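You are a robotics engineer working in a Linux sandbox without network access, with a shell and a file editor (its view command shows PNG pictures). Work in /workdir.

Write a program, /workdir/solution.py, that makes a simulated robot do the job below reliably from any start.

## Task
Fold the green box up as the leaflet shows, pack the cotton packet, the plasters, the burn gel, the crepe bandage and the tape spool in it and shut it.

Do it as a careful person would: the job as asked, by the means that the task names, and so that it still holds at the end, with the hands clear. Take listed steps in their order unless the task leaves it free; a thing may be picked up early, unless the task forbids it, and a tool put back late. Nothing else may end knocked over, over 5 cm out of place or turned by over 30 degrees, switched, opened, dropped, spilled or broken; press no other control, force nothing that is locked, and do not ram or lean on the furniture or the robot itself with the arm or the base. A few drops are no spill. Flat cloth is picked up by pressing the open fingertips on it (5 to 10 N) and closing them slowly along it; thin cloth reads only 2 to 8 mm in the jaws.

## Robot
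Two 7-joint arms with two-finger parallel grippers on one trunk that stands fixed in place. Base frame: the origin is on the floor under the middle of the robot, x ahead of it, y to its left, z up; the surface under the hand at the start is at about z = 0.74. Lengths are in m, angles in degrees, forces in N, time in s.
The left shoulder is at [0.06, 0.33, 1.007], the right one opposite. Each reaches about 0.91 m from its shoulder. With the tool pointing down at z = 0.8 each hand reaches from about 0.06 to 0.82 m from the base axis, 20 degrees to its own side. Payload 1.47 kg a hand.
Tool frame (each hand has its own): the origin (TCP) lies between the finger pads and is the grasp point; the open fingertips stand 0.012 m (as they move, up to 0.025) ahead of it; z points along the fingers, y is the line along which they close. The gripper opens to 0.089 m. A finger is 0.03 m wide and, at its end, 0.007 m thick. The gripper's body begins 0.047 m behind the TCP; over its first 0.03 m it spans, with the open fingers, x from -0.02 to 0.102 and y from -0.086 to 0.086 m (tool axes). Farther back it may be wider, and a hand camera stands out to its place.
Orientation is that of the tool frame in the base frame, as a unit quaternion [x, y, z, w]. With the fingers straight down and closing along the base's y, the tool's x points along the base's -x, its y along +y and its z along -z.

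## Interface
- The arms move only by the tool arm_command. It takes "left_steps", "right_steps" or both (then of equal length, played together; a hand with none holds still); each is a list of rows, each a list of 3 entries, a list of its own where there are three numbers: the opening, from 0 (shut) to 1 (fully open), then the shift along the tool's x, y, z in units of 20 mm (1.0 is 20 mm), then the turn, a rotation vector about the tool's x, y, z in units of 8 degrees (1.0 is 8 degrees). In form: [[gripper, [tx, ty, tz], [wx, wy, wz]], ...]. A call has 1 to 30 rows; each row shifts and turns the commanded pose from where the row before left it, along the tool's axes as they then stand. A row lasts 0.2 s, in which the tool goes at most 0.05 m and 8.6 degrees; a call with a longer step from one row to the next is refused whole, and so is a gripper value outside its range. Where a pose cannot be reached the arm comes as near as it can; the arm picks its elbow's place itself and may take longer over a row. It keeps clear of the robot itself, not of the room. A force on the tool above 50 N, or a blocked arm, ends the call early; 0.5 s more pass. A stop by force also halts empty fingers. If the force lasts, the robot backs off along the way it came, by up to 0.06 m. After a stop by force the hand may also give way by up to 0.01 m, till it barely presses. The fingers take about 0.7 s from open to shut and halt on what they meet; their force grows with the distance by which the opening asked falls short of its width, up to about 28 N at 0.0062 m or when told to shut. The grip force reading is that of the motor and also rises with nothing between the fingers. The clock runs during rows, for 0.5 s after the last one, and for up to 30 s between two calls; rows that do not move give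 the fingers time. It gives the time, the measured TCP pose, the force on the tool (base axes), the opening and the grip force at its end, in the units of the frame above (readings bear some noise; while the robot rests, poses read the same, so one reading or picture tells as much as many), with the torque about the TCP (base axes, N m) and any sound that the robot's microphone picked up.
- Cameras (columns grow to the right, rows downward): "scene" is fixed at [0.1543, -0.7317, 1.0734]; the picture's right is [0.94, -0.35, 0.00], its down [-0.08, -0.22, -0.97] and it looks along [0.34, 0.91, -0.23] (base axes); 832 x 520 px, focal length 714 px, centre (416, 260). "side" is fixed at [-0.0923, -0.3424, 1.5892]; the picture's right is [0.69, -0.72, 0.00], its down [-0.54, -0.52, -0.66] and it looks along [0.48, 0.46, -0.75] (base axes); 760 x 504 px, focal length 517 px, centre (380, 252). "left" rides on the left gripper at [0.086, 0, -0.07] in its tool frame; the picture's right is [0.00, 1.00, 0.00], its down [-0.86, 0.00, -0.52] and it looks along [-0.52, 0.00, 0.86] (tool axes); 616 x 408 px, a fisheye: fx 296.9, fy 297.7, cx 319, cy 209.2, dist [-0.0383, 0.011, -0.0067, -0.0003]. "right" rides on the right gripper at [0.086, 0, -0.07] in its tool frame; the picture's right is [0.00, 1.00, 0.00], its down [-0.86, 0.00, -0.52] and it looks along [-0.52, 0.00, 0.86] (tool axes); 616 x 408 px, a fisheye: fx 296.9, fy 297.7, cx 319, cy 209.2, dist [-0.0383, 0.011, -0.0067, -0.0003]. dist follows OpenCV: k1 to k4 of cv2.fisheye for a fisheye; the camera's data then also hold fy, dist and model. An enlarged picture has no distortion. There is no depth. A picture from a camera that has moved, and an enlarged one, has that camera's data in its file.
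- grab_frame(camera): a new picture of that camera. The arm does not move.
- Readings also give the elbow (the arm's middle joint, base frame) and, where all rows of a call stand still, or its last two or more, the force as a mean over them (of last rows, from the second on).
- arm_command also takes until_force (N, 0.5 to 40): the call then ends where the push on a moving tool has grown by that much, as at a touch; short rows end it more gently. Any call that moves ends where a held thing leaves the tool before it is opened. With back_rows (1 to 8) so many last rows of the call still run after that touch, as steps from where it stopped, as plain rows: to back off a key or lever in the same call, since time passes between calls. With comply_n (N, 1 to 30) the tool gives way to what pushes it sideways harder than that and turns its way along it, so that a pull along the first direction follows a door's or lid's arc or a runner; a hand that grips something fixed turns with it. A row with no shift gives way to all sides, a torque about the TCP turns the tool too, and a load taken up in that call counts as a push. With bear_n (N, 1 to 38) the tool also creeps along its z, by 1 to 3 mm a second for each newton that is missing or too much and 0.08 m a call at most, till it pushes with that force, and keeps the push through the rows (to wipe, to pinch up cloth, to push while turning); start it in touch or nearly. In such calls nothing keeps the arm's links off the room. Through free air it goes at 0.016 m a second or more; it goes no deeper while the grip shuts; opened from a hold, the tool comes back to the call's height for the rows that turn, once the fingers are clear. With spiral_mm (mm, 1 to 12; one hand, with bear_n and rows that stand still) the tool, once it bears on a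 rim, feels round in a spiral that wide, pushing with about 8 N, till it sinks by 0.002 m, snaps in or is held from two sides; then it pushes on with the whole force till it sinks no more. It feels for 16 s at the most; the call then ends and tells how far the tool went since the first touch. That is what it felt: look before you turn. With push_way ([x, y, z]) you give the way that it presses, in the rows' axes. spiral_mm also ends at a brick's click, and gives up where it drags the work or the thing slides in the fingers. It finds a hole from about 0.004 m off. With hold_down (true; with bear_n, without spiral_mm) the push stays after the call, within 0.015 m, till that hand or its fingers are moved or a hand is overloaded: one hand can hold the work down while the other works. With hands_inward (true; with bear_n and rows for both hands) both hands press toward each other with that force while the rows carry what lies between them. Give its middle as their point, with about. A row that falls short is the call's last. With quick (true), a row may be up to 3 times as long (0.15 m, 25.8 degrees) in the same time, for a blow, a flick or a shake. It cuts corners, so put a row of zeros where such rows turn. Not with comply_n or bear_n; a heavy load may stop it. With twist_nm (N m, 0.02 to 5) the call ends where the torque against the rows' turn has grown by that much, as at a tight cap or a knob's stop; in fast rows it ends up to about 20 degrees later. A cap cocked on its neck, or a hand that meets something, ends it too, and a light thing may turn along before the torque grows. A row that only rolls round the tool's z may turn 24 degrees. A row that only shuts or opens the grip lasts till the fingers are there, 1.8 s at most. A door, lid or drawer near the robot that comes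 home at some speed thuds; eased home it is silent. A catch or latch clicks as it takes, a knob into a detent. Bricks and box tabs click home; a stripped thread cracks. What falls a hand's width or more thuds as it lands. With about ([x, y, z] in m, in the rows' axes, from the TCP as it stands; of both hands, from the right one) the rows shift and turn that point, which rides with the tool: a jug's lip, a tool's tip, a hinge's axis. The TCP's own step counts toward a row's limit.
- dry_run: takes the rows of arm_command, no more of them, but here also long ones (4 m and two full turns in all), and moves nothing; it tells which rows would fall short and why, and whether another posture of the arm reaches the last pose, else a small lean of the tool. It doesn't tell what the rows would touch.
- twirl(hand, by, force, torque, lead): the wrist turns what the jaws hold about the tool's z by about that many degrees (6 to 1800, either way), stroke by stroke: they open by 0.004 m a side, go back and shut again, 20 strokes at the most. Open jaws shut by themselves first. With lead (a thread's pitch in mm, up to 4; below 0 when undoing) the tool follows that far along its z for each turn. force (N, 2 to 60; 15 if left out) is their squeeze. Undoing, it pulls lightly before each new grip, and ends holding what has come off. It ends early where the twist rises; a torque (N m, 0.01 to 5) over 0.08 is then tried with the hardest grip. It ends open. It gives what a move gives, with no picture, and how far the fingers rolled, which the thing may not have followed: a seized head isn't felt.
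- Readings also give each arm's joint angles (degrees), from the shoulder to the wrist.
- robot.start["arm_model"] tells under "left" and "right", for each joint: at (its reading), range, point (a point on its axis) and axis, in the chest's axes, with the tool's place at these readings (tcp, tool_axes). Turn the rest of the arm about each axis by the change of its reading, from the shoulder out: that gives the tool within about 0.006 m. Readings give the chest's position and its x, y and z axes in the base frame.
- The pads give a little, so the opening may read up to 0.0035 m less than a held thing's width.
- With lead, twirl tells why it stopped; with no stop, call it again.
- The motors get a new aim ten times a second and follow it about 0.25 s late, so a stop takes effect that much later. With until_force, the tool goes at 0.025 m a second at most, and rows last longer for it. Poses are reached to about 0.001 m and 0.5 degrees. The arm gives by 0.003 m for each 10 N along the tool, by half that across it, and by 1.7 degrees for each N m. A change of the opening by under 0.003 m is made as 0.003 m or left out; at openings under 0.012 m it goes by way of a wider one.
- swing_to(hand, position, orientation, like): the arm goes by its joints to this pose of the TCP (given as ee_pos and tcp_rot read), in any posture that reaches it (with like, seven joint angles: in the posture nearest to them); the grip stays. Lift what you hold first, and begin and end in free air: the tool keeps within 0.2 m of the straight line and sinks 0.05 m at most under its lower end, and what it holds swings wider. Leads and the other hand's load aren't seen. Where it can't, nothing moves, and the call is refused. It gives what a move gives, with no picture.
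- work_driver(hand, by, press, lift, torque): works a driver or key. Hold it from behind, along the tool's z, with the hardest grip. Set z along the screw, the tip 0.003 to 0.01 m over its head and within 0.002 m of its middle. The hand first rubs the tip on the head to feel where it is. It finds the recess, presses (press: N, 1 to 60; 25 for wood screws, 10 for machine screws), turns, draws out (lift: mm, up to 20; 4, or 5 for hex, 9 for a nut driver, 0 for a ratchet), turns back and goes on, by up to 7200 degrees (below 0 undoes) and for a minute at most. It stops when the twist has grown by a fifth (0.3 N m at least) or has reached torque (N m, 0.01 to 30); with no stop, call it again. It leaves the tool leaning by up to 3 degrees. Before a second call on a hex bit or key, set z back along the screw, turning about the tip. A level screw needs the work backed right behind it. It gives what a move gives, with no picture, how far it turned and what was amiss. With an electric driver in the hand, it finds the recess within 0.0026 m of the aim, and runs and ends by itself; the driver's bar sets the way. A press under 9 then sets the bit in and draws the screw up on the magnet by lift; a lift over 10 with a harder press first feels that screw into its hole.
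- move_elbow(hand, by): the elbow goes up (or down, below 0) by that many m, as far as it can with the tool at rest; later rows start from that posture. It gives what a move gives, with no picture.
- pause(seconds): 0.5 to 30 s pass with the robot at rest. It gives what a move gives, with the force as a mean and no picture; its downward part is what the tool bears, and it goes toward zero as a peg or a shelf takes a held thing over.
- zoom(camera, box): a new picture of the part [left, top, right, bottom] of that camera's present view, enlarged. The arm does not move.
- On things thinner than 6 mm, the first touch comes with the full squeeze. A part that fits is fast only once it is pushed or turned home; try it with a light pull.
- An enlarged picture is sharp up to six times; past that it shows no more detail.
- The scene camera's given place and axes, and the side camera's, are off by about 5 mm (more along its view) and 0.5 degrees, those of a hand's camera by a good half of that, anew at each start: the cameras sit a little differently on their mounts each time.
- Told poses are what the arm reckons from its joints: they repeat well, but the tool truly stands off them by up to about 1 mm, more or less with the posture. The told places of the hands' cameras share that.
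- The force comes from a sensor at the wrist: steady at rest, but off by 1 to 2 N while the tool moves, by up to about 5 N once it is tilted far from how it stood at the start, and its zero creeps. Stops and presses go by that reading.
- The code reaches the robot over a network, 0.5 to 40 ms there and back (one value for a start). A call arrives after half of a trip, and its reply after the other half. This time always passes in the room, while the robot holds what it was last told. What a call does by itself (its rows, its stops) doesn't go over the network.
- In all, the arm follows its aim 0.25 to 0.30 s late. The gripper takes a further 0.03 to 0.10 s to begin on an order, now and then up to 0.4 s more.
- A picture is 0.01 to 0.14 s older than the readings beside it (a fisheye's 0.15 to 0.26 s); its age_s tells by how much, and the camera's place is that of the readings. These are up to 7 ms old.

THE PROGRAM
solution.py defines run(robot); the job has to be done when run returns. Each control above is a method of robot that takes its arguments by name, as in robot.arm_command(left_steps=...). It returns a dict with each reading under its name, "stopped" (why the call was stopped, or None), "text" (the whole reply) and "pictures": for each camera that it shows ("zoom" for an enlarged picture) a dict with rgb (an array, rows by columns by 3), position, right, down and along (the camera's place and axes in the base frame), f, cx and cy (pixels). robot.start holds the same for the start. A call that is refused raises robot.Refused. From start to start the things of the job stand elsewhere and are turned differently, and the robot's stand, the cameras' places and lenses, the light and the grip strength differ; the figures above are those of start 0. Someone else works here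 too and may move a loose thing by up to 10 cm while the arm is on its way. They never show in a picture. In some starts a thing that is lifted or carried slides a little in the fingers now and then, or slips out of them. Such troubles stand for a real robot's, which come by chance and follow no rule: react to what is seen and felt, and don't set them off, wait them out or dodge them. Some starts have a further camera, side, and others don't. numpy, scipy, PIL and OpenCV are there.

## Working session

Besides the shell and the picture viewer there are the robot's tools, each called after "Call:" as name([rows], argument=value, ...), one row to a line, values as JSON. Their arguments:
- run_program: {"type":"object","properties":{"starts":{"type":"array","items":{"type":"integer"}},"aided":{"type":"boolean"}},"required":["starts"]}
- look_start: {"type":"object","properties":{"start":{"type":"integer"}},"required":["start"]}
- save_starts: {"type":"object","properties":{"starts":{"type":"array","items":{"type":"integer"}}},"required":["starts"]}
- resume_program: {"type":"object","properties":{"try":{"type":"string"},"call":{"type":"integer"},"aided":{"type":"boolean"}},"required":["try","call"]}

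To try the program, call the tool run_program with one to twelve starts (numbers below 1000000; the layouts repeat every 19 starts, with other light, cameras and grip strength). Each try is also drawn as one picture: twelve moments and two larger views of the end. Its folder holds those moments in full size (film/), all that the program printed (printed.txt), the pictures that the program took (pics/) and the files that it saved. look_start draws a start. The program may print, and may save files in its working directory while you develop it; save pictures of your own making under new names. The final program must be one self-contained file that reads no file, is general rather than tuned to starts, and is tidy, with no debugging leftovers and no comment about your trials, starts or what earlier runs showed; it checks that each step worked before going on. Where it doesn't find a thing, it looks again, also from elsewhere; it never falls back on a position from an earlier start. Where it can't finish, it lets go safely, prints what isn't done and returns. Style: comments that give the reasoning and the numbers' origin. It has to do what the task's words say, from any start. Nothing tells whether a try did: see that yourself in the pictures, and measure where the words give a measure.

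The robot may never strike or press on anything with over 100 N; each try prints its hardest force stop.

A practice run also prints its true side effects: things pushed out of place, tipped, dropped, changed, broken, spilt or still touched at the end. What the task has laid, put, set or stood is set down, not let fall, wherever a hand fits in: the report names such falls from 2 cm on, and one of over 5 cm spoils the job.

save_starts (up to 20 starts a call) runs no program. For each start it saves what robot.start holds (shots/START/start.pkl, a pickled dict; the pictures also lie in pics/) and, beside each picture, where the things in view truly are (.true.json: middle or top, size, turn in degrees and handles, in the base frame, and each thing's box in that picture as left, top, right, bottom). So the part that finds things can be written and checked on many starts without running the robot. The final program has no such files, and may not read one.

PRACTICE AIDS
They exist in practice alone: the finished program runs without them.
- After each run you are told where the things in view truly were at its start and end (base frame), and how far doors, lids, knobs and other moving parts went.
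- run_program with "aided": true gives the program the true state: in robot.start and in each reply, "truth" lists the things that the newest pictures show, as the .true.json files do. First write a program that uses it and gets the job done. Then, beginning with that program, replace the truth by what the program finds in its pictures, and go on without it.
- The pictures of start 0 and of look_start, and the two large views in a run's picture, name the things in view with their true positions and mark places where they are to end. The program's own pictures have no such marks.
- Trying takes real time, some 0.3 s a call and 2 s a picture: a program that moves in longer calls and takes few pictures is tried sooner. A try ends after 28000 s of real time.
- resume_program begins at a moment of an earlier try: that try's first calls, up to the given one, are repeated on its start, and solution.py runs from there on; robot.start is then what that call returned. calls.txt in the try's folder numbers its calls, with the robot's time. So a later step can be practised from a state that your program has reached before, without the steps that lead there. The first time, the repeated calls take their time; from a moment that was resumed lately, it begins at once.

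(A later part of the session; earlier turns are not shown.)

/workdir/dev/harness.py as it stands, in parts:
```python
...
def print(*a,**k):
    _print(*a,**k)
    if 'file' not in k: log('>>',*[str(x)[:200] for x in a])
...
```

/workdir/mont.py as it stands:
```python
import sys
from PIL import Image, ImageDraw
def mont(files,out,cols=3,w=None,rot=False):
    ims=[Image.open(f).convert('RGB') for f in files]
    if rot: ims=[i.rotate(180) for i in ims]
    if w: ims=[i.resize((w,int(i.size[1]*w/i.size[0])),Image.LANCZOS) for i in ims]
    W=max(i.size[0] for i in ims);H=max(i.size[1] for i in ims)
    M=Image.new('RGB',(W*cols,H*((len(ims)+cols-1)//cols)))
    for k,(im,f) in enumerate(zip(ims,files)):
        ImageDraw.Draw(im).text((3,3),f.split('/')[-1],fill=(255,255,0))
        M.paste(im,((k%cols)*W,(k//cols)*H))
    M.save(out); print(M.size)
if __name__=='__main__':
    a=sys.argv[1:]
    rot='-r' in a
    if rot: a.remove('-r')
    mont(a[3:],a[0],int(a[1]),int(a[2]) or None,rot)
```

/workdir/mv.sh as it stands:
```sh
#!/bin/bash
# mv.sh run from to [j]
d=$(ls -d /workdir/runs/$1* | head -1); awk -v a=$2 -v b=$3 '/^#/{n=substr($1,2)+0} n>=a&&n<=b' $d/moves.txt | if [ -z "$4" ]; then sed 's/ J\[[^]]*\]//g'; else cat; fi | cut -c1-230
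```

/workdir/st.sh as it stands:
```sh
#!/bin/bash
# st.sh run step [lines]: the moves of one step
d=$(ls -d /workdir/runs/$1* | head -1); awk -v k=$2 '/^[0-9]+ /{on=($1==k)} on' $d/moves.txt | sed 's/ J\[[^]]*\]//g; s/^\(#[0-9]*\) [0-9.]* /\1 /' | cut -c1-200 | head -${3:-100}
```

Call:
run_program(starts=[1007,1008,1010,1015], aided=true)

```text
start 1007: the program ran to its end; ended at 916 s after 621 calls; force stops 0; side effects: none; picture: runs/121_start1007/film.png
truly, at the start (base frame, m): green box middle [0.381, 0.213, 0.741], turned -107.0 degrees; cotton packet middle [0.455, -0.082, 0.761], turned -82.0 degrees; green box inside top [0.383, 0.213, 0.743], turned -107.0 degrees; plasters middle [0.373, -0.172, 0.759], turned -96.0 degrees; burn gel middle [0.265, -0.123, 0.76], turned -86.0 degrees; crepe bandage middle [0.455, -0.178, 0.761], turned -90.0 degrees; tape spool middle [0.358, -0.074, 0.758], turned -90.0 degrees; goods board middle [0.363, -0.124, 0.744], turned -90.0 degrees; green box back wall middle [0.48, 0.183, 0.741], turned to -0.0 degrees (shut 90.0, open 0.0); green box right side middle [0.345, 0.095, 0.741], turned to 0.0 degrees (shut 90.0, open 0.0); green box right back ear middle [0.443, 0.065, 0.741], turned to 0.0 degrees (shut 90.0, open 0.0); green box left side middle [0.418, 0.331, 0.741], turned to 0.0 degrees (shut 90.0, open 0.0); green box left back ear middle [0.516, 0.3, 0.741], turned to 0.0 degrees (shut 90.0, open 0.0); green box front wall middle [0.283, 0.244, 0.741], turned to -0.0 degrees (shut 90.0, open 0.0); green box lid middle [0.574, 0.153, 0.741], turned to 0.0 degrees (shut 90.0, open 0.0); green box wall top middle [0.254, 0.253, 0.741], turned to -0.0 degrees (shut 90.0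, open 0.0)
truly, at the end (base frame, m): green box middle [0.392, 0.157, 0.741], turned -90.0 degrees; cotton packet middle [0.37, 0.211, 0.755], turned 1.0 degrees; green box inside top [0.393, 0.157, 0.743], turned -90.0 degrees; plasters middle [0.369, 0.094, 0.753], turned 0.0 degrees; burn gel middle [0.381, 0.151, 0.754], turned 10.0 degrees; tape spool middle [0.434, 0.11, 0.752], turned -20.0 degrees; green box left lid wing middle [0.396, 0.249, 0.773], turned to 89.6 degrees (shut 90.0, open 0.0); green box right lid wing middle [0.396, 0.064, 0.773], turned to 88.8 degrees (shut 90.0, open 0.0); green box left side middle [0.392, 0.253, 0.768], turned to 91.3 degrees (shut 90.0, open 0.0); green box right side middle [0.392, 0.061, 0.768], turned to 90.8 degrees (shut 90.0, open 0.0); green box left back ear middle [0.465, 0.223, 0.767], turned to 89.5 degrees (shut 90.0, open 0.0); green box right back ear middle [0.465, 0.09, 0.768], turned to 89.5 degrees (shut 90.0, open 0.0); goods board middle [0.363, -0.124, 0.744], turned -90.0 degrees; green box lid middle [0.399, 0.157, 0.794], turned to 93.0 degrees (shut 90.0, open 0.0); green box back wall middle [0.469, 0.157, 0.768], turned to 87.6 degrees (shut 90.0, open 0.0); green box left front ear middle [0.318, 0.223, 0.767], turned to 89.6 degrees (shut 90.0, open 0.0)
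truly, parts that move: green box back wall turns from 90 (shut) to 0 (open) degrees: -0 at the start, -0 to 87.6 on the way, 87.6 at the end; green box right side turns from 90 (shut) to 0 (open) degrees: 0 at the start, 0 to 156.2 on the way, 90.8 at the end; green box right back ear turns from 90 (shut) to 0 (open) degrees: 0 at the start, -63.1 to 166.8 on the way, 89.5 at the end; green box left side turns from 90 (shut) to 0 (open) degrees: 0 at the start, 0 to 155.9 on the way, 91.3 at the end; green box left back ear turns from 90 (shut) to 0 (open) degrees: 0 at the start, -62.1 to 164.5 on the way, 89.5 at the end; green box front wall turns from 90 (shut) to 0 (open) degrees: -0 at the start, -0 to 90.6 on the way, 89.5 at the end; green box lid turns from 90 (shut) to 0 (open) degrees: 0 at the start, -0.4 to 93 on the way, 93 at the end; green box wall top turns from 90 (shut) to 0 (open) degrees: -0 at the start, -0 to 97.6 on the way, 93.5 at the end
Trouble with packing the crepe bandage: it slipped out of the fingers
Trouble with packing the crepe bandage: it slipped out of the fingers
The box is folded, packed and shut.

start 1008: the program ran to its end; ended at 807 s after 571 calls; force stops 0; side effects: none; picture: runs/121_start1008/film.png
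truly, at the start (base frame, m): green box middle [0.397, 0.182, 0.741], turned -103.0 degrees; cotton packet middle [0.515, -0.05, 0.761], turned -78.0 degrees; green box inside top [0.399, 0.181, 0.743], turned -103.0 degrees; plasters middle [0.439, -0.146, 0.759], turned -92.0 degrees; burn gel middle [0.328, -0.105, 0.76], turned -82.0 degrees; crepe bandage middle [0.521, -0.146, 0.761], turned -86.0 degrees; tape spool middle [0.417, -0.049, 0.758], turned -86.0 degrees; green box left back ear middle [0.524, 0.279, 0.741], turned to 0.0 degrees (shut 90.0, open 0.0); green box left lid wing middle [0.621, 0.245, 0.741], turned to 0.0 degrees (shut 90.0, open 0.0); goods board middle [0.426, -0.098, 0.744], turned -86.0 degrees; green box left side middle [0.424, 0.302, 0.741], turned to -0.0 degrees (shut 90.0, open 0.0); green box back wall middle [0.498, 0.158, 0.741], turned to -0.0 degrees (shut 90.0, open 0.0); green box lid middle [0.593, 0.137, 0.741], turned to 0.0 degrees (shut 90.0, open 0.0); box leaflet middle [0.676, 0.557, 0.873], turned -90.0 degrees; green box right back ear middle [0.469, 0.039, 0.741], turned to 0.0 degrees (shut 90.0, open 0.0); green box lid flap middle [0.684, 0.116, 0.741], turned to 0.0 degrees (shut 90.0, open 0.0)
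truly, at the end (base frame, m): green box middle [0.393, 0.156, 0.741], turned -90.0 degrees; cotton packet middle [0.373, 0.21, 0.755], turned 0.0 degrees; green box inside top [0.394, 0.156, 0.743], turned -90.0 degrees; plasters middle [0.37, 0.094, 0.753], turned -1.0 degrees; burn gel middle [0.381, 0.151, 0.754], turned 10.0 degrees; crepe bandage middle [0.439, 0.205, 0.755], turned 16.0 degrees; tape spool middle [0.437, 0.108, 0.752], turned -15.0 degrees; green box left lid wing middle [0.397, 0.249, 0.774], turned to 89.2 degrees (shut 90.0, open 0.0); green box right lid wing middle [0.396, 0.065, 0.774], turned to 90.6 degrees (shut 90.0, open 0.0); goods board middle [0.426, -0.098, 0.744], turned -86.0 degrees; green box left side middle [0.393, 0.252, 0.768], turned to 91.3 degrees (shut 90.0, open 0.0); green box left back ear middle [0.466, 0.222, 0.767], turned to 89.5 degrees (shut 90.0, open 0.0); green box right side middle [0.392, 0.06, 0.768], turned to 90.7 degrees (shut 90.0, open 0.0); green box right back ear middle [0.466, 0.089, 0.768], turned to 89.5 degrees (shut 90.0, open 0.0); green box lid middle [0.4, 0.156, 0.794], turned to 92.5 degrees (shut 90.0, open 0.0); green box back wall middle [0.47, 0.156, 0.768], turned to 87.6 degrees (shut 90.0, open 0.0)
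truly, parts that move: green box left back ear turns from 90 (shut) to 0 (open) degrees: 0 at the start, -68 to 164.5 on the way, 89.5 at the end; green box left lid wing turns from 90 (shut) to 0 (open) degrees: 0 at the start, 0 to 150.1 on the way, 89.2 at the end; green box left side turns from 90 (shut) to 0 (open) degrees: -0 at the start, -0 to 157.7 on the way, 91.3 at the end; green box back wall turns from 90 (shut) to 0 (open) degrees: -0 at the start, -0.1 to 87.6 on the way, 87.6 at the end; green box lid turns from 90 (shut) to 0 (open) degrees: 0 at the start, -0.3 to 92.5 on the way, 92.5 at the end; green box right back ear turns from 90 (shut) to 0 (open) degrees: 0 at the start, -68.6 to 166.9 on the way, 89.5 at the end; green box lid flap turns from 90 (shut) to 0 (open) degrees: 0 at the start, 0 to 104.8 on the way, 87.2 at the end; green box left front ear turns from 90 (shut) to 0 (open) degrees: -0 at the start, -68.1 to 162.7 on the way, 89.6 at the end
The box is folded, packed and shut.

start 1010: the program ran to its end; ended at 862 s after 595 calls; force stops 0; side effects: none; picture: runs/121_start1010/film.png
truly, at the start (base frame, m): green box middle [0.381, 0.203, 0.741], turned -112.0 degrees; cotton packet middle [0.506, -0.071, 0.761], turned -82.0 degrees; green box inside top [0.383, 0.202, 0.743], turned -112.0 degrees; plasters middle [0.424, -0.162, 0.759], turned -96.0 degrees; burn gel middle [0.316, -0.115, 0.76], turned -86.0 degrees; crepe bandage middle [0.506, -0.167, 0.761], turned -90.0 degrees; tape spool middle [0.409, -0.064, 0.758], turned -90.0 degrees; green box back wall middle [0.477, 0.165, 0.741], turned to -0.0 degrees (shut 90.0, open 0.0); green box left back ear middle [0.522, 0.279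, 0.741], turned to 0.0 degrees (shut 90.0, open 0.0); green box left side middle [0.427, 0.317, 0.741], turned to 0.0 degrees (shut 90.0, open 0.0); green box lid middle [0.568, 0.129, 0.741], turned to 0.0 degrees (shut 90.0, open 0.0); green box left lid wing middle [0.613, 0.232, 0.741], turned to 0.0 degrees (shut 90.0, open 0.0); green box right back ear middle [0.431, 0.051, 0.741], turned to 0.0 degrees (shut 90.0, open 0.0); green box right side middle [0.336, 0.088, 0.741], turned to 0.0 degrees (shut 90.0, open 0.0); green box front wall middle [0.285, 0.241, 0.741], turned to -0.0 degrees (shut 90.0, open 0.0); green box left front ear middle [0.331, 0.355, 0.741], turned to -0.0 degrees (shut 90.0, open 0.0)
truly, at the end (base frame, m): green box middle [0.392, 0.156, 0.741], turned -90.0 degrees; cotton packet middle [0.371, 0.209, 0.755], turned -1.0 degrees; green box inside top [0.394, 0.156, 0.743], turned -90.0 degrees; burn gel middle [0.38, 0.15, 0.754], turned 10.0 degrees; tape spool middle [0.433, 0.108, 0.752], turned -21.0 degrees; green box left lid wing middle [0.396, 0.248, 0.774], turned to 89.5 degrees (shut 90.0, open 0.0); green box right lid wing middle [0.396, 0.063, 0.774], turned to 88.8 degrees (shut 90.0, open 0.0); green box left side middle [0.392, 0.251, 0.768], turned to 91.3 degrees (shut 90.0, open 0.0); green box right side middle [0.392, 0.059, 0.768], turned to 90.8 degrees (shut 90.0, open 0.0); green box left back ear middle [0.465, 0.222, 0.767], turned to 89.5 degrees (shut 90.0, open 0.0); goods board middle [0.414, -0.114, 0.744], turned -90.0 degrees; green box right back ear middle [0.465, 0.089, 0.768], turned to 89.5 degrees (shut 90.0, open 0.0); green box lid middle [0.399, 0.156, 0.794], turned to 92.5 degrees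 (shut 90.0, open 0.0); green box back wall middle [0.47, 0.156, 0.768], turned to 87.6 degrees (shut 90.0, open 0.0); green box left front ear middle [0.319, 0.222, 0.767], turned to 89.6 degrees (shut 90.0, open 0.0); green box right front ear middle [0.319, 0.089, 0.768], turned to 89.6 degrees (shut 90.0, open 0.0)
truly, parts that move: green box back wall turns from 90 (shut) to 0 (open) degrees: -0 at the start, -0.4 to 87.6 on the way, 87.6 at the end; green box left back ear turns from 90 (shut) to 0 (open) degrees: 0 at the start, -68.2 to 165 on the way, 89.5 at the end; green box left side turns from 90 (shut) to 0 (open) degrees: 0 at the start, 0 to 157.7 on the way, 91.3 at the end; green box lid turns from 90 (shut) to 0 (open) degrees: 0 at the start, -0.4 to 92.5 on the way, 92.5 at the end; green box left lid wing turns from 90 (shut) to 0 (open) degrees: 0 at the start, 0 to 151.9 on the way, 89.5 at the end; green box right back ear turns from 90 (shut) to 0 (open) degrees: 0 at the start, -67.9 to 167.8 on the way, 89.5 at the end; green box right side turns from 90 (shut) to 0 (open) degrees: 0 at the start, 0 to 157.6 on the way, 90.8 at the end; green box front wall turns from 90 (shut) to 0 (open) degrees: -0 at the start, -0 to 90.6 on the way, 89.5 at the end
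Trouble with packing the cotton packet: the fingers found no room beside it
The box is folded, packed and shut.

start 1015: the program ran to its end; ended at 829 s after 567 calls; force stops 0; side effects: none; picture: runs/121_start1015/film.png
truly, at the start (base frame, m): green box middle [0.396, 0.154, 0.741], turned -104.0 degrees; cotton packet middle [0.53, -0.088, 0.761], turned -89.0 degrees; green box inside top [0.398, 0.154, 0.743], turned -104.0 degrees; plasters middle [0.437, -0.167, 0.759], turned -103.0 degrees; burn gel middle [0.336, -0.107, 0.76], turned -93.0 degrees; crepe bandage middle [0.518, -0.183, 0.761], turned -97.0 degrees; tape spool middle [0.434, -0.068, 0.758], turned -97.0 degrees; green box back wall middle [0.497, 0.13, 0.741], turned to -0.0 degrees (shut 90.0, open 0.0); green box right side middle [0.367, 0.034, 0.741], turned to 0.0 degrees (shut 90.0, open 0.0); green box right back ear middle [0.467, 0.01, 0.741], turned to 0.0 degrees (shut 90.0, open 0.0); goods board middle [0.433, -0.118, 0.744], turned -97.0 degrees; green box left side middle [0.426, 0.274, 0.741], turned to 0.0 degrees (shut 90.0, open 0.0); green box left back ear middle [0.525, 0.249, 0.741], turned to 0.0 degrees (shut 90.0, open 0.0); green box lid middle [0.592, 0.106, 0.741], turned to 0.0 degrees (shut 90.0, open 0.0); green box front wall middle [0.296, 0.178, 0.741], turned to -0.0 degrees (shut 90.0, open 0.0); green box wall top middle [0.267, 0.185, 0.741], turned to -0.0 degrees (shut 90.0, open 0.0)
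truly, at the end (base frame, m): green box middle [0.393, 0.156, 0.741], turned -90.0 degrees; cotton packet middle [0.371, 0.21, 0.755], turned 0.0 degrees; green box inside top [0.395, 0.156, 0.743], turned -90.0 degrees; plasters middle [0.369, 0.094, 0.753], turned -1.0 degrees; burn gel middle [0.381, 0.15, 0.754], turned 10.0 degrees; crepe bandage middle [0.438, 0.205, 0.755], turned 4.0 degrees; tape spool middle [0.436, 0.108, 0.752], turned -27.0 degrees; green box left lid wing middle [0.397, 0.248, 0.773], turned to 89.6 degrees (shut 90.0, open 0.0); green box right lid wing middle [0.397, 0.064, 0.773], turned to 90.5 degrees (shut 90.0, open 0.0); green box left side middle [0.393, 0.252, 0.768], turned to 91.3 degrees (shut 90.0, open 0.0); goods board middle [0.433, -0.118, 0.744], turned -97.0 degrees; green box right side middle [0.393, 0.06, 0.768], turned to 90.9 degrees (shut 90.0, open 0.0); green box left back ear middle [0.466, 0.222, 0.767], turned to 89.5 degrees (shut 90.0, open 0.0); green box right back ear middle [0.466, 0.089, 0.768], turned to 89.5 degrees (shut 90.0, open 0.0); green box lid middle [0.4, 0.156, 0.794], turned to 92.9 degrees (shut 90.0, open 0.0); green box back wall middle [0.471, 0.156, 0.768], turned to 87.6 degrees (shut 90.0, open 0.0)
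truly, parts that move: green box back wall turns from 90 (shut) to 0 (open) degrees: -0 at the start, -0.1 to 87.6 on the way, 87.6 at the end; green box right side turns from 90 (shut) to 0 (open) degrees: 0 at the start, 0 to 156.2 on the way, 90.9 at the end; green box right back ear turns from 90 (shut) to 0 (open) degrees: 0 at the start, -63.3 to 167.9 on the way, 89.5 at the end; green box left side turns from 90 (shut) to 0 (open) degrees: 0 at the start, 0 to 157.8 on the way, 91.3 at the end; green box left back ear turns from 90 (shut) to 0 (open) degrees: 0 at the start, -68.3 to 165.6 on the way, 89.5 at the end; green box lid turns from 90 (shut) to 0 (open) degrees: 0 at the start, -0.5 to 92.9 on the way, 92.9 at the end; green box front wall turns from 90 (shut) to 0 (open) degrees: -0 at the start, -0 to 90.6 on the way, 89.5 at the end; green box wall top turns from 90 (shut) to 0 (open) degrees: -0 at the start, -0 to 97.8 on the way, 93.6 at the end
The box is folded, packed and shut.
```

```bash
cd /workdir && ./st.sh 121_start1010 19 45 | cut -c1-150; ./st.sh 121_start1007 23 130 | grep -v stowed | cut -c1-130
```

```text
19 packing the cotton packet #353 t510
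#354 R [58.9,-262.6,201.2] F [0.1,0,0.1] g88.3/0.1 
#355 R [57.8,-263.2,199.7] F [0.5,0.3,0.1] g88.3/0.0 
#356 R [59.2,-263.7,200.1] F [0,-0.7,0.6] g88.3/0.0 
  search 78 [506.2,-72.1,-81.4] (51,24) 9.0
#360 R [59.7,-225.1,100.7] F [0.1,0.1,0] g20.3/0.0 
  hover 76 [505.4,-72.1,-81.7] (51,24) 9.0
#363 R [113.9,-225.3,67.2] F [-0.5,0,0.3] g26.4/0.1 
   moved cotton packet [-29,-11,0] 0
#364 R [114.2,-225.4,33.1] F [0,-0.1,0] g26.4/0.2 row 19 (right hand): the force on the tool changed by as mu
  top 76 [505.4,-72.1,-81.7] (51,24) 9.1
  top 42 [500.6,-73.6,-88.1] (51,24) 9.1
  top 68 [487.7,-74.5,-79.9] (24,51) -17.9
#365 R [113,-226.2,42.9] F [-0.3,0,0.1] g65.6/0.1 
#366 R [113.9,-226,33] F [-0.2,0,0] g65.6/0.1 row 7 (right hand): the force on the tool changed by as muc
#367 R [113.8,-225.9,32] F [0,-0.1,2.1] g65.6/0.2 
#368 R [116.7,-224.6,42.7] F [-0.2,0.1,0.1] g65.6/0.0 
#369 R [116.7,-224.7,33.2] F [0,0.1,0.1] g65.6/0.1 row 7 (right hand): the force on the tool changed by as muc
#370 R [117.3,-224.7,32.1] F [0.6,0.1,2] g65.6/0.3 
#371 R [119.7,-225.3,43.5] F [-0.3,-0.1,0] g65.6/0.0 
#372 R [120.4,-225.3,32.7] F [-0.3,-0.2,1.1] g65.6/0.6 row 8 (right hand): the force on the tool changed by as muc
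#373 R [119.6,-225,31.9] F [0.4,-0.4,2.6] g65.6/0.0 
#374 R [112.8,-225.7,42.1] F [-0.3,0,-0.2] g26.4/0.1 
   moved cotton packet [26,5,-1] 0
#375 R [140.6,-220.8,31] F [-1.5,0.2,4] g26.9/0.9 
#376 R [139.7,-220.7,55] F [-0.3,-0.2,-0.3] g26.4/0.1 
>> Trouble with packing the cotton packet: the fingers found no room beside it
#377 L [-36.6,239.6,205] F [0.2,-0.4,0] g41.9/0.0 
#378 R [138.8,-220.5,53.9] F [-0.2,-0.2,0] g38.4/0.0 
#379 L [-36.6,239.4,253.3] F [0.1,-0.2,0.1] g41.9/0.0 
#380 R [138.4,-220.3,253.6] F [0.2,-0.1,-0.5] g38.4/0.1 
#381 L [50.5,136.3,241.2] F [0.1,-0.2,-0.1] g41.9/0.0 
#382 R [48.2,-182.7,241.4] F [-0.3,-0.4,-0.1] g38.4/0.1 
#383 R [58.6,-263.7,200.2] F [0.4,0.3,-0.5] g88.8/0.1 
#384 R [58.4,-263.6,200.4] F [0.1,0.3,0] g88.8/0.0 
#385 L [-0.4,240.6,204.9] F [-0.1,-0.2,0.4] g88.3/0.1 
#386 R [57.4,-262.3,199.3] F [0.1,-0.1,0.1] g88.8/0.1 
  search 76 [500.2,-79.2,-81.8] (51,24) 9.0
#389 R [53.9,-232.8,100.2] F [0.3,-0.4,-0.4] g20.0/0.1 
  hover 77 [499.5,-79.4,-81.8] (51,24) 9.0
#392 R [107.6,-232.4,67.6] F [-0.2,0.2,0] g25.9/0.0 
#393 R [108.2,-232.2,32.4] F [0,0.1,0.2] g25.9/0.1 row 20 (right hand): the force on the tool changed by as mu
  top 77 [499.3,-79.3,-82] (51,24) 8.4
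  top 43 [493.4,-81.1,91.2] (51,24) 8.4
  top 68 [481.5,-81.7,-82.5] (24,51) -18.6
23 packing the crepe bandage #475 t681
#476 R [59.9,-264.1,199.7] F [-0.1,0,0] g88.8/0.0 
#477 R [59.8,-264.1,199.5] F [-0.1,0,-0.1] g88.8/0.0 
#478 R [60.1,-264.2,200.7] F [0,0,0.1] g88.8/0.1 
  search 81 [455.5,-177.9,-190] (42,25) 9.0
#481 R [9.5,-331.4,99.9] F [0.4,-0.5,0.3] g19.7/0.0 
  hover 92 [454.5,-178.7,-190] (42,25) 9.0
#484 R [64.3,-333.1,67.1] F [-0.1,-0.3,0.2] g19.7/0.0 
#485 R [64.6,-332.8,33.5] F [0.2,0,0.1] g19.7/0.1 row 19 (right hand): the force on the tool changed by as mu
  top 91 [454.5,-178.5,-190] (42,25) 8.5
  top 68 [448.6,-178.1,-96.8] (25,42) -8.5
#486 R [64.4,-332.7,43.8] F [0,-0.2,0.2] g56.4/0.1 
#487 R [63.9,-332.9,21.5] F [0.1,-0.1,0.3] g56.4/0.0 
#488 R [64.1,-332.9,21.2] F [0.1,-0.1,0.1] g47.5/0.0 
#489 R [64,-333,21.9] F [0.1,0,0] g44.4/0.1 
#490 R [63.5,-333.2,21.5] F [0,-0.2,0] g42.0/0.5 
#491 R [63.8,-333.1,21.7] F [0.1,-0.2,0.5] g38.9/2.2 
#492 R [64,-332.8,21.4] F [0.1,-0.3,0.4] g36.0/12.5 
#493 R [64.1,-332.8,49.9] F [0,0,-0.2] g35.5/0.0 row 2 (right hand): the held thing left the tool; the comma
>> Trouble with packing the crepe bandage: it slipped out of the fingers
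#494 L [-39.3,238.1,206.3] F [-0.1,0,-0.3] g41.5/0.1 
#495 R [64.2,-332.7,50] F [0.1,-0.3,0.1] g47.5/0.2 
#496 L [-39.6,238.2,253.7] F [-0.1,-0.1,-0.3] g41.5/0.2 
#497 R [64.5,-332.6,253] F [0.3,-0.2,0] g47.5/0.1 
#498 R [49.8,-183.6,242] F [0,-0.1,0.1] g47.5/0.0 
#499 L [50.5,135.7,241.4] F [-0.1,0,-0.5] g41.5/0.0 
#500 R [58.4,-264.2,200.1] F [0,0.1,0.2] g88.8/0.0 
#501 R [59.8,-263.7,200.4] F [0.1,0,0.1] g88.8/0.1 
#502 L [-0.9,240,202.5] F [0.2,-0.3,0.1] g88.8/0.0 
#503 R [60,-264,199.4] F [0,-0.1,0] g88.8/0.1 
  search 81 [455.1,-178.3,-190] (42,25) 9.0
#506 R [10.3,-333,99.9] F [0,0,-0.1] g20.4/0.2 
  hover 90 [454.3,-178.6,-190] (42,25) 9.0
#509 R [63.5,-332.8,67.9] F [0.2,0,0.1] g17.3/0.0 
#510 R [63.5,-332.8,33.6] F [0.2,-0.2,0.2] g17.3/0.1 row 19 (right hand): the force on the tool changed by as mu
  top 90 [454.3,-178.6,-190] (42,25) 8.6
  top 68 [449.8,-178.5,87.9] (25,42) -8.4
#511 R [64.3,-332.5,42.8] F [0.1,-0.1,0] g57.1/0.1 
#512 R [64,-332.8,21.6] F [0.1,0,0.1] g57.1/0.0 
#513 R [64.1,-332.7,21] F [0.1,-0.2,0.1] g48.5/0.1 
#514 R [64.4,-333,21.6] F [0.1,-0.2,0] g45.1/0.0 
#515 R [64.4,-333,21.3] F [0.1,-0.1,0] g42.5/0.0 
#516 R [64.5,-332.9,21.5] F [0.1,-0.2,0.5] g38.9/2.3 
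#517 R [64.4,-332.9,21.4] F [0,-0.3,0.7] g35.5/15.4 
#518 R [63.7,-333,49.1] F [0.2,-0.1,0] g36.0/0.1 row 2 (right hand): the held thing left the tool; the comma
>> Trouble with packing the crepe bandage: it slipped out of the fingers
#519 L [-0.8,239.8,202.6] F [0,-0.5,0] g88.8/0.0 
#520 R [63.8,-332.9,49.6] F [0.1,0,0] g48.0/0.1 
#521 L [-0.8,239.6,252.9] F [0.2,-0.5,0.3] g88.8/0.0 
#522 R [63.3,-332.7,253.8] F [-0.2,0,-0.2] g48.0/0.1 
#523 R [49.3,-183.6,242.6] F [0.1,-0.3,0.1] g48.0/0.0 
#524 L [50.2,135.7,252.8] F [0.5,-0.3,0.5] g88.8/0.2 
#525 R [59.7,-264.9,199.7] F [-0.1,0.2,-0.1] g88.8/0.1 
#526 R [59.4,-264.2,199.7] F [0,0,0.2] g88.8/0.0 
#527 L [-0.5,240.5,203.6] F [-0.6,-0.1,-0.2] g88.8/0.0 
#528 R [60.5,-263.8,199.8] F [0.1,0.2,-0.4] g88.8/0.1 
  search 80 [456,-177.6,-190] (42,25) 9.0
#531 R [9.5,-332.6,100.7] F [0,-0.2,0.2] g19.9/0.1 
  hover 92 [455.2,-178.6,-190] (42,25) 9.0
#534 R [65,-333.1,66.6] F [0.1,-0.1,0] g17.3/0.1 
#535 R [65.7,-332.9,33.4] F [0,-0.1,0] g17.3/0.0 row 19 (right hand): the force on the tool changed by as mu
  top 91 [455.2,-178.6,-190] (42,25) 8.4
  top 68 [448.9,-178.1,-96.7] (25,42) -8.6
#536 R [64.6,-332.3,43.4] F [-0.1,0,0] g57.1/0.1 
#537 R [65.1,-332.4,21.6] F [0,0.1,0.1] g57.1/0.2 
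#538 R [64.9,-332.2,21.5] F [-0.1,-0.1,0] g48.0/0.0 
#539 R [65.1,-332.3,22] F [0,-0.1,-0.1] g45.1/0.2 
#540 R [65.1,-332.3,21.8] F [0.1,0.1,-0.1] g42.0/0.1 
#541 R [65.2,-332.2,21.8] F [0.2,0.3,0.8] g39.1/2.6 
   moved crepe bandage [-1,0,37] 0
#542 R [64.3,-332.6,57.9] F [0.1,-0.1,-0.3] g39.1/1.1 
   moved crepe bandage [-18,166,0] 0
#543 R [45.9,-166.6,58.7] F [0,-0.1,-0.3] g39.1/1.7 
  look 546 [391,156,-0] q0.96 err [0.9,0.9,-0.2] LBE=93
  held 62 [441.6,-9.6,-190] (42,25) 45.0
   moved crepe bandage [0,21,23] 0
#548 R [45.9,-146.7,80.9] F [0.1,-0.1,-0.2] g39.1/1.4 
   moved crepe bandage [1,195,1] 0
#549 R [46.8,48.3,81.9] F [-0.2,0.1,-0.1] g39.1/1.5 
   moved crepe bandage [0,2,-66] 0
#550 R [46,49.6,15.8] F [0.2,-0.1,0.4] g39.1/2.0 row 18 (right hand): the force on the tool changed by as mu
#551 R [46.1,49.3,15.7] F [0.2,0,-0.1] g46.8/0.1 
#552 R [46.8,49.3,100.1] F [0.1,0.2,0.1] g46.8/0.0 
#553 R [0.5,-0.3,129.8] F [0,0.2,-0.1] g88.8/0.1 
  look 558 [391,154,0] q0.98 err [0.7,-1.4,0.1]
  top 74 [369.5,208.7,-0.5] (51,24) 3.0
  top 87 [368.3,91.3,-0.8] (42,20) 3.0
  top 82 [380.6,148.9,10] (28,22) 3.0
  top 90 [437.9,204.9,-190] (42,25) 3.0
  top 37 [385.3,203.3,-190] (48,18) 3.0
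```

```bash
cd /workdir && d=runs/120_start1007/pics; python3 mont.py /tmp/a.png 2 560 $d/530_right.png $d/548_right.png $d/557_right.png $d/559_left.png; cat > solution.py <<'E'
def run(robot):
    r=robot.start
    print({k:r[k] for k in r if ('ee_pos' in k or k.endswith('_force') or 'width' in k) and 'right' in k}, r.get('stopped'))
E
```

```text
(1120, 740)
```

View /tmp/a.png

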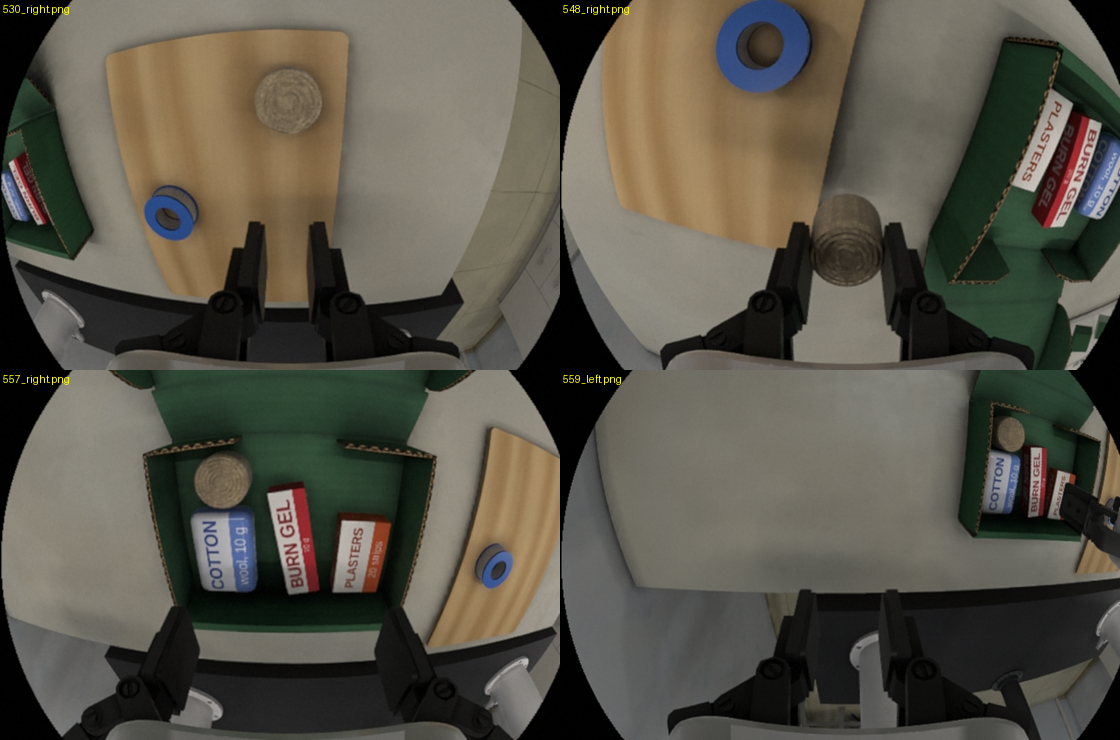

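Call:
resume_program(try="120_start1007", call=505, aided=true)

```text
start 1007: the program ran to its end; ended at 734 s after 0 calls; force stops 0; side effects: aid bandage is still touched; picture: runs/122_start1007/film.png
truly, at the start (base frame, m): green box middle [0.381, 0.213, 0.741], turned -107.0 degrees; cotton packet middle [0.455, -0.082, 0.761], turned -82.0 degrees; green box inside top [0.383, 0.213, 0.743], turned -107.0 degrees; plasters middle [0.373, -0.172, 0.759], turned -96.0 degrees; burn gel middle [0.265, -0.123, 0.76], turned -86.0 degrees; crepe bandage middle [0.455, -0.178, 0.761], turned -90.0 degrees; tape spool middle [0.358, -0.074, 0.758], turned -90.0 degrees; goods board middle [0.363, -0.124, 0.744], turned -90.0 degrees; green box back wall middle [0.48, 0.183, 0.741], turned to -0.0 degrees (shut 90.0, open 0.0); green box right side middle [0.345, 0.095, 0.741], turned to 0.0 degrees (shut 90.0, open 0.0); green box right back ear middle [0.443, 0.065, 0.741], turned to 0.0 degrees (shut 90.0, open 0.0); green box left side middle [0.418, 0.331, 0.741], turned to 0.0 degrees (shut 90.0, open 0.0); green box left back ear middle [0.516, 0.3, 0.741], turned to 0.0 degrees (shut 90.0, open 0.0); green box front wall middle [0.283, 0.244, 0.741], turned to -0.0 degrees (shut 90.0, open 0.0); green box lid middle [0.574, 0.153, 0.741], turned to 0.0 degrees (shut 90.0, open 0.0); green box wall top middle [0.254, 0.253, 0.741], turned to -0.0 degrees (shut 90.0, open 0.0)
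truly, at the end (base frame, m): green box middle [0.391, 0.156, 0.741], turned -90.0 degrees; cotton packet middle [0.371, 0.21, 0.755], turned 0.0 degrees; green box inside top [0.393, 0.156, 0.743], turned -90.0 degrees; plasters middle [0.367, 0.094, 0.753], turned -1.0 degrees; burn gel middle [0.38, 0.15, 0.754], turned 10.0 degrees; crepe bandage middle [0.437, 0.205, 0.84], turned 12.0 degrees; tape spool middle [0.358, -0.074, 0.758], turned -90.0 degrees; green box left back ear middle [0.465, 0.223, 0.767], turned to 88.5 degrees (shut 90.0, open 0.0); green box left side middle [0.391, 0.252, 0.768], turned to 91.3 degrees (shut 90.0, open 0.0); green box back wall middle [0.489, 0.156, 0.758], turned to 38.5 degrees (shut 90.0, open 0.0); green box left lid wing middle [0.556, 0.248, 0.837], turned to 90.6 degrees (shut 90.0, open 0.0); green box lid middle [0.566, 0.156, 0.819], turned to -0.4 degrees (shut 90.0, open 0.0); green box wall top middle [0.318, 0.156, 0.794], turned to 91.4 degrees (shut 90.0, open 0.0); green box right back ear middle [0.464, 0.089, 0.768], turned to 91.0 degrees (shut 90.0, open 0.0); green box left front ear middle [0.318, 0.222, 0.767], turned to 89.6 degrees (shut 90.0, open 0.0); green box inner wall middle [0.322, 0.156, 0.768], turned to 87.8 degrees (shut 90.0, open 0.0)
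truly, parts that move: green box back wall turns from 90 (shut) to 0 (open) degrees: -0 at the start, -0.1 to 41.4 on the way, 38.5 at the end; green box right side turns from 90 (shut) to 0 (open) degrees: 0 at the start, 0 to 156.4 on the way, 90.7 at the end; green box right back ear turns from 90 (shut) to 0 (open) degrees: 0 at the start, -64.1 to 166.1 on the way, 91 at the end; green box left side turns from 90 (shut) to 0 (open) degrees: 0 at the start, 0 to 157.7 on the way, 91.3 at the end; green box left back ear turns from 90 (shut) to 0 (open) degrees: 0 at the start, -68.2 to 165.3 on the way, 88.5 at the end; green box front wall turns from 90 (shut) to 0 (open) degrees: -0 at the start, -0 to 90.6 on the way, 89.5 at the end; green box lid turns from 90 (shut) to 0 (open) degrees: 0 at the start, -0.4 to 0.1 on the way, -0.4 at the end; green box wall top turns from 90 (shut) to 0 (open) degrees: -0 at the start, -0 to 97.8 on the way, 91.4 at the end
{'right_ee_pos': [0.4381, 0.2051, 0.864], 'right_force': [0.3, 0.3, 0.0], 'right_grip_width': 0.0415, 'right_grasp_force': 0.7} None
```

Call:
resume_program(try="120_start1007", call=491, aided=true)

```text
start 1007: the program ran to its end; ended at 714 s after 0 calls; force stops 0; side effects: aid bandage is still touched; picture: runs/123_start1007/film.png
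truly, at the start (base frame, m): green box middle [0.381, 0.213, 0.741], turned -107.0 degrees; cotton packet middle [0.455, -0.082, 0.761], turned -82.0 degrees; green box inside top [0.383, 0.213, 0.743], turned -107.0 degrees; plasters middle [0.373, -0.172, 0.759], turned -96.0 degrees; burn gel middle [0.265, -0.123, 0.76], turned -86.0 degrees; crepe bandage middle [0.455, -0.178, 0.761], turned -90.0 degrees; tape spool middle [0.358, -0.074, 0.758], turned -90.0 degrees; goods board middle [0.363, -0.124, 0.744], turned -90.0 degrees; green box back wall middle [0.48, 0.183, 0.741], turned to -0.0 degrees (shut 90.0, open 0.0); green box right side middle [0.345, 0.095, 0.741], turned to 0.0 degrees (shut 90.0, open 0.0); green box right back ear middle [0.443, 0.065, 0.741], turned to 0.0 degrees (shut 90.0, open 0.0); green box left side middle [0.418, 0.331, 0.741], turned to 0.0 degrees (shut 90.0, open 0.0); green box left back ear middle [0.516, 0.3, 0.741], turned to 0.0 degrees (shut 90.0, open 0.0); green box front wall middle [0.283, 0.244, 0.741], turned to -0.0 degrees (shut 90.0, open 0.0); green box lid middle [0.574, 0.153, 0.741], turned to 0.0 degrees (shut 90.0, open 0.0); green box wall top middle [0.254, 0.253, 0.741], turned to -0.0 degrees (shut 90.0, open 0.0)
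truly, at the end (base frame, m): green box middle [0.391, 0.156, 0.741], turned -90.0 degrees; cotton packet middle [0.371, 0.21, 0.755], turned 0.0 degrees; green box inside top [0.393, 0.156, 0.743], turned -90.0 degrees; plasters middle [0.367, 0.094, 0.753], turned -1.0 degrees; burn gel middle [0.38, 0.15, 0.754], turned 10.0 degrees; crepe bandage middle [0.455, -0.177, 0.762], turned -90.0 degrees; tape spool middle [0.358, -0.074, 0.758], turned -90.0 degrees; goods board middle [0.363, -0.124, 0.744], turned -90.0 degrees; green box right side middle [0.391, 0.06, 0.768], turned to 90.7 degrees (shut 90.0, open 0.0); green box left side middle [0.391, 0.252, 0.768], turned to 91.3 degrees (shut 90.0, open 0.0); green box left front ear middle [0.317, 0.222, 0.767], turned to 89.6 degrees (shut 90.0, open 0.0); green box right lid wing middle [0.556, 0.064, 0.837], turned to 90.7 degrees (shut 90.0, open 0.0); green box right back ear middle [0.464, 0.089, 0.768], turned to 91.0 degrees (shut 90.0, open 0.0); green box left lid wing middle [0.555, 0.248, 0.837], turned to 90.6 degrees (shut 90.0, open 0.0); green box left back ear middle [0.465, 0.222, 0.767], turned to 88.5 degrees (shut 90.0, open 0.0); green box wall top middle [0.318, 0.155, 0.794], turned to 91.4 degrees (shut 90.0, open 0.0)
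truly, parts that move: green box back wall turns from 90 (shut) to 0 (open) degrees: -0 at the start, -0.1 to 41.4 on the way, 38.5 at the end; green box right side turns from 90 (shut) to 0 (open) degrees: 0 at the start, 0 to 156.4 on the way, 90.7 at the end; green box right back ear turns from 90 (shut) to 0 (open) degrees: 0 at the start, -64.1 to 166.1 on the way, 91 at the end; green box left side turns from 90 (shut) to 0 (open) degrees: 0 at the start, 0 to 157.7 on the way, 91.3 at the end; green box left back ear turns from 90 (shut) to 0 (open) degrees: 0 at the start, -68.2 to 165.3 on the way, 88.5 at the end; green box front wall turns from 90 (shut) to 0 (open) degrees: -0 at the start, -0 to 90.6 on the way, 89.5 at the end; green box lid turns from 90 (shut) to 0 (open) degrees: 0 at the start, -0.4 to 0.1 on the way, -0.4 at the end; green box wall top turns from 90 (shut) to 0 (open) degrees: -0 at the start, -0 to 97.8 on the way, 91.4 at the end
{'right_ee_pos': [0.4545, -0.1789, 0.786], 'right_force': [0.3, 0.0, -0.1], 'right_grip_width': 0.0396, 'right_grasp_force': 2.0} None
```

```bash
cd /workdir && cat > /tmp/g.py <<'E'
import re,glob,collections
R=collections.defaultdict(list)
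for f in sorted(glob.glob('runs/11[24]_*/moves.txt')+glob.glob('runs/121_*/moves.txt')):
    k=None; seq=[]
    for l in open(f):
        m=re.match(r'(\d+) packing the (.*) #',l)
        if m: k=m.group(2); seq=[]; continue
        if re.match(r'\d+ ',l): k=None
        m=re.match(r'#\d+ [\d.]+ R \[([^\]]*)\] F \[[^\]]*\] g([\d.]+)/([\d.]+)',l)
        if k and m:
            z=float(m.group(1).split(',')[2]); seq.append((z,float(m.group(2)),float(m.group(3))))
            if len(seq)>3 and seq[-1][2]>2.5 and seq[-2][2]<=2.5 and abs(seq[-1][0]-seq[-2][0])<2 and z<30 and seq[-1][1]<seq[-2][1]:
                R[k].append(f'{seq[-2][1]:.0f}/{seq[-2][2]}>{seq[-1][1]:.0f}/{seq[-1][2]}')
for k,v in R.items(): print(k,' '.join(v))
E
python3 /tmp/g.py; ./st.sh 121_start1015 3 | cut -c1-150;  ./mv.sh 121_start1015 70 72 j
cat > solution.py <<'E'
import cv2, numpy as np
def run(robot):
    r=robot.start
    print({k:r[k] for k in r if ('ee_pos' in k or k.endswith('_force') or 'width' in k or 'joint' in k or 'elbow' in k or 'torque' in k)}, r.get('stopped'))
    ims=[]
    for c in ('scene','side','left','right'):
        try: i=robot.grab_frame(camera=c)['pictures'][c]['rgb']
        except robot.Refused: continue
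        ims.append(cv2.resize(i,(640,410)))
    ims+=[ims[0]*0]*(4-len(ims))
    cv2.imwrite('v.jpg',np.vstack([np.hstack(ims[:2]),np.hstack(ims[2:])])[...,::-1])
E
```

```text
cotton packet 51/1.3>49/3.1 49/1.9>47/5.3 51/1.1>48/2.9 51/0.2>48/8.6 48/1.9>46/5.0 51/0.9>48/2.8 51/1.3>48/2.6 51/1.2>49/2.9 51/0.4>49/3.9 49/2.4>48/4.3 51/0.9>49/3.1 52/1.2>49/2.6 51/1.5>49/7.7 50/1.2>48/3.4 51/0.9>49/2.9 51/0.7>49/3.0 51/0.8>48/3.2 51/0.8>48/3.1 52/0.5>49/3.5 51/0.4>48/4.2 52/0.7>48/2.7 51/0.7>48/3.6 48/2.5>47/3.9 52/1.3>49/2.6 51/1.4>49/2.6
plasters 42/0.1>41/6.1 42/0.8>42/6.3 42/0.3>41/8.7 42/0.1>42/6.4 42/0.0>42/7.2 42/1.0>42/8.5 42/0.2>42/7.2 42/0.3>41/10.8 42/0.7>42/4.9 42/1.2>42/8.9 42/0.0>42/7.2 42/0.5>41/10.1 42/0.2>42/5.9 42/0.0>42/4.5 42/0.0>42/5.5 42/0.1>42/6.6 42/0.1>42/5.0 42/0.7>42/10.9 42/0.1>42/5.8 42/0.5>41/8.4 42/0.0>42/5.9 42/1.0>42/6.1 42/0.0>42/5.6
burn gel 28/0.8>28/5.5 28/0.0>28/6.2 28/0.1>28/9.1 28/0.8>28/6.8 28/0.4>28/6.9 28/0.4>28/8.9 28/0.1>28/8.8 28/0.5>28/11.5 28/0.1>28/4.3 28/0.0>28/7.8 28/0.6>28/7.1 28/1.7>28/12.0 28/0.0>28/7.2 28/0.3>28/6.0 28/0.1>28/5.5 28/0.2>28/7.4 28/1.4>28/9.0 28/0.4>28/5.5 28/1.3>28/11.4 28/1.2>28/6.9 28/0.8>28/8.7 28/0.1>28/7.7 28/1.6>28/5.7 28/0.0>28/6.4
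crepe bandage 39/1.9>37/3.7 40/1.3>37/4.0 39/2.5>38/5.8 40/1.4>37/3.7 40/0.5>37/3.5 39/1.2>36/3.3 39/2.0>37/3.5 38/1.7>38/4.6 40/1.5>38/3.3 42/0.0>38/7.3 39/0.2>37/3.1 39/2.2>37/3.8 38/1.6>36/4.3 40/1.5>37/3.3 40/1.2>37/3.4 40/0.8>37/3.2 39/1.2>36/2.6 40/1.9>38/3.6 39/2.0>38/7.0 40/1.4>37/3.8 39/2.2>36/12.5 39/2.3>36/15.4 42/0.1>39/2.6 40/1.6>37/4.2 40/0.8>37/2.9 40/1.1>37/2.8
tape spool 48/0.1>48/4.5 48/0.1>48/17.6 48/0.0>47/18.2 48/0.2>47/19.4 48/0.0>48/17.5 48/0.1>48/5.2 48/0.1>48/18.2 48/0.1>48/18.2 48/0.1>47/17.8 48/0.1>48/17.5 48/0.0>48/17.5 48/0.1>48/17.5
3 raising the right side #54 t82
#55 L [-0.3,34.9,89.9] F [0.9,0.5,0.4] g0.0/22.2 R [0.7,-113,90.3] F [0,0.4,0.2] g88.5/0.1 
  look 58 [403,199,-14] q0.99 err [-0.3,-0.4,0]
#59 L [-0.5,35.5,20.3] F [0.1,-0.4,0] g0.0/22.6 R [-0.9,-114.4,17] F [-0.2,-0.3,0.2] g88.5/0.2 
#60 L [0.3,35.9,7.5] F [-7,-0.8,22.1] g0.0/21.8 
#61 L [0.3,35.8,7.5] F [-5.1,-1.5,27] g0.0/22.2 
#62 L [0.3,35.9,7.5] F [0.4,0.8,23.9] g0.0/21.7 
#63 L [0.3,35.8,7.4] F [-0.1,-1.3,26.3] g0.0/21.8 
#64 other [-0.1,-0.9,26.1] R [0,-104,2.9] F [0.1,-4.8,-0.2] g88.9/1.5 
#65 other [-0.4,-0.7,26.3] R [-0.1,-103.6,4] F [0.6,-9.9,-0.6] g88.9/1.7 
#66 other [0.1,-0.5,26.2] R [-0.3,-103,9.7] F [0.3,-9.1,-1.2] g88.9/1.0 RS=8 
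#67 other [-0.6,0.4,26.2] R [-0.1,-100.5,17.6] F [-0.3,-10.7,-0.8] g89.3/1.2 RS=17 
#68 other [-0.2,0.5,25.9] R [-0.1,-96.4,27.1] F [-1,-11.3,1] g89.3/1.4 RS=28 
#69 other [0.1,1.3,25.9] R [0.2,-92.3,32.8] F [-0.8,-12.8,3.9] g89.3/1.6 RS=35 
#70 other [-0.5,0.5,26.7] R [-1.1,-113.2,10.3] F [-0.8,-0.4,-0.1] g88.5/0.1 RS=13 
#71 other [-0.1,2.1,25.5] R [-0.3,-49.8,24.2] F [-1.8,-14.3,9.1] g32.8/5.0 RS=150 RFE=-38 RBE=-38 
#73 other [-0.6,2,26.7] R [-0.7,-103.9,69.7] F [-0.5,-0.3,0.3] g30.4/0.0 RS=93 RFE=-34 RBE=-34 
#74 L [-0.5,38.7,32.4] F [-0.1,-0.1,-0.5] g0.0/22.8 
#75 L [-0.1,38.5,90.8] F [0.2,-0.5,-0.3] g0.0/22.6 R [-0.6,-103.2,90] F [0.3,-0.7,-0.2] g30.4/0.1 
  look 78 [404,201,-14] q1.00 err [-0.4,0,0.2] RS=93(93) RFE=-36(-34) RBE=-35(-34)
#70 100.2 other [-0.5,0.5,26.7] J[19,7,-12,147,41,35,42] R [-1.1,-113.2,10.3] F [-0.8,-0.4,-0.1] g88.5/0.1 J[57,27,-5,119,7,32,61] RS=13 
#71 107.1 other [-0.1,2.1,25.5] J[19,7,-12,147,41,35,42] R [-0.3,-49.8,24.2] F [-1.8,-14.3,9.1] g32.8/5.0 J[33,28,24,126,34,1,32] RS=150 RFE=-38 RBE=-38 
```

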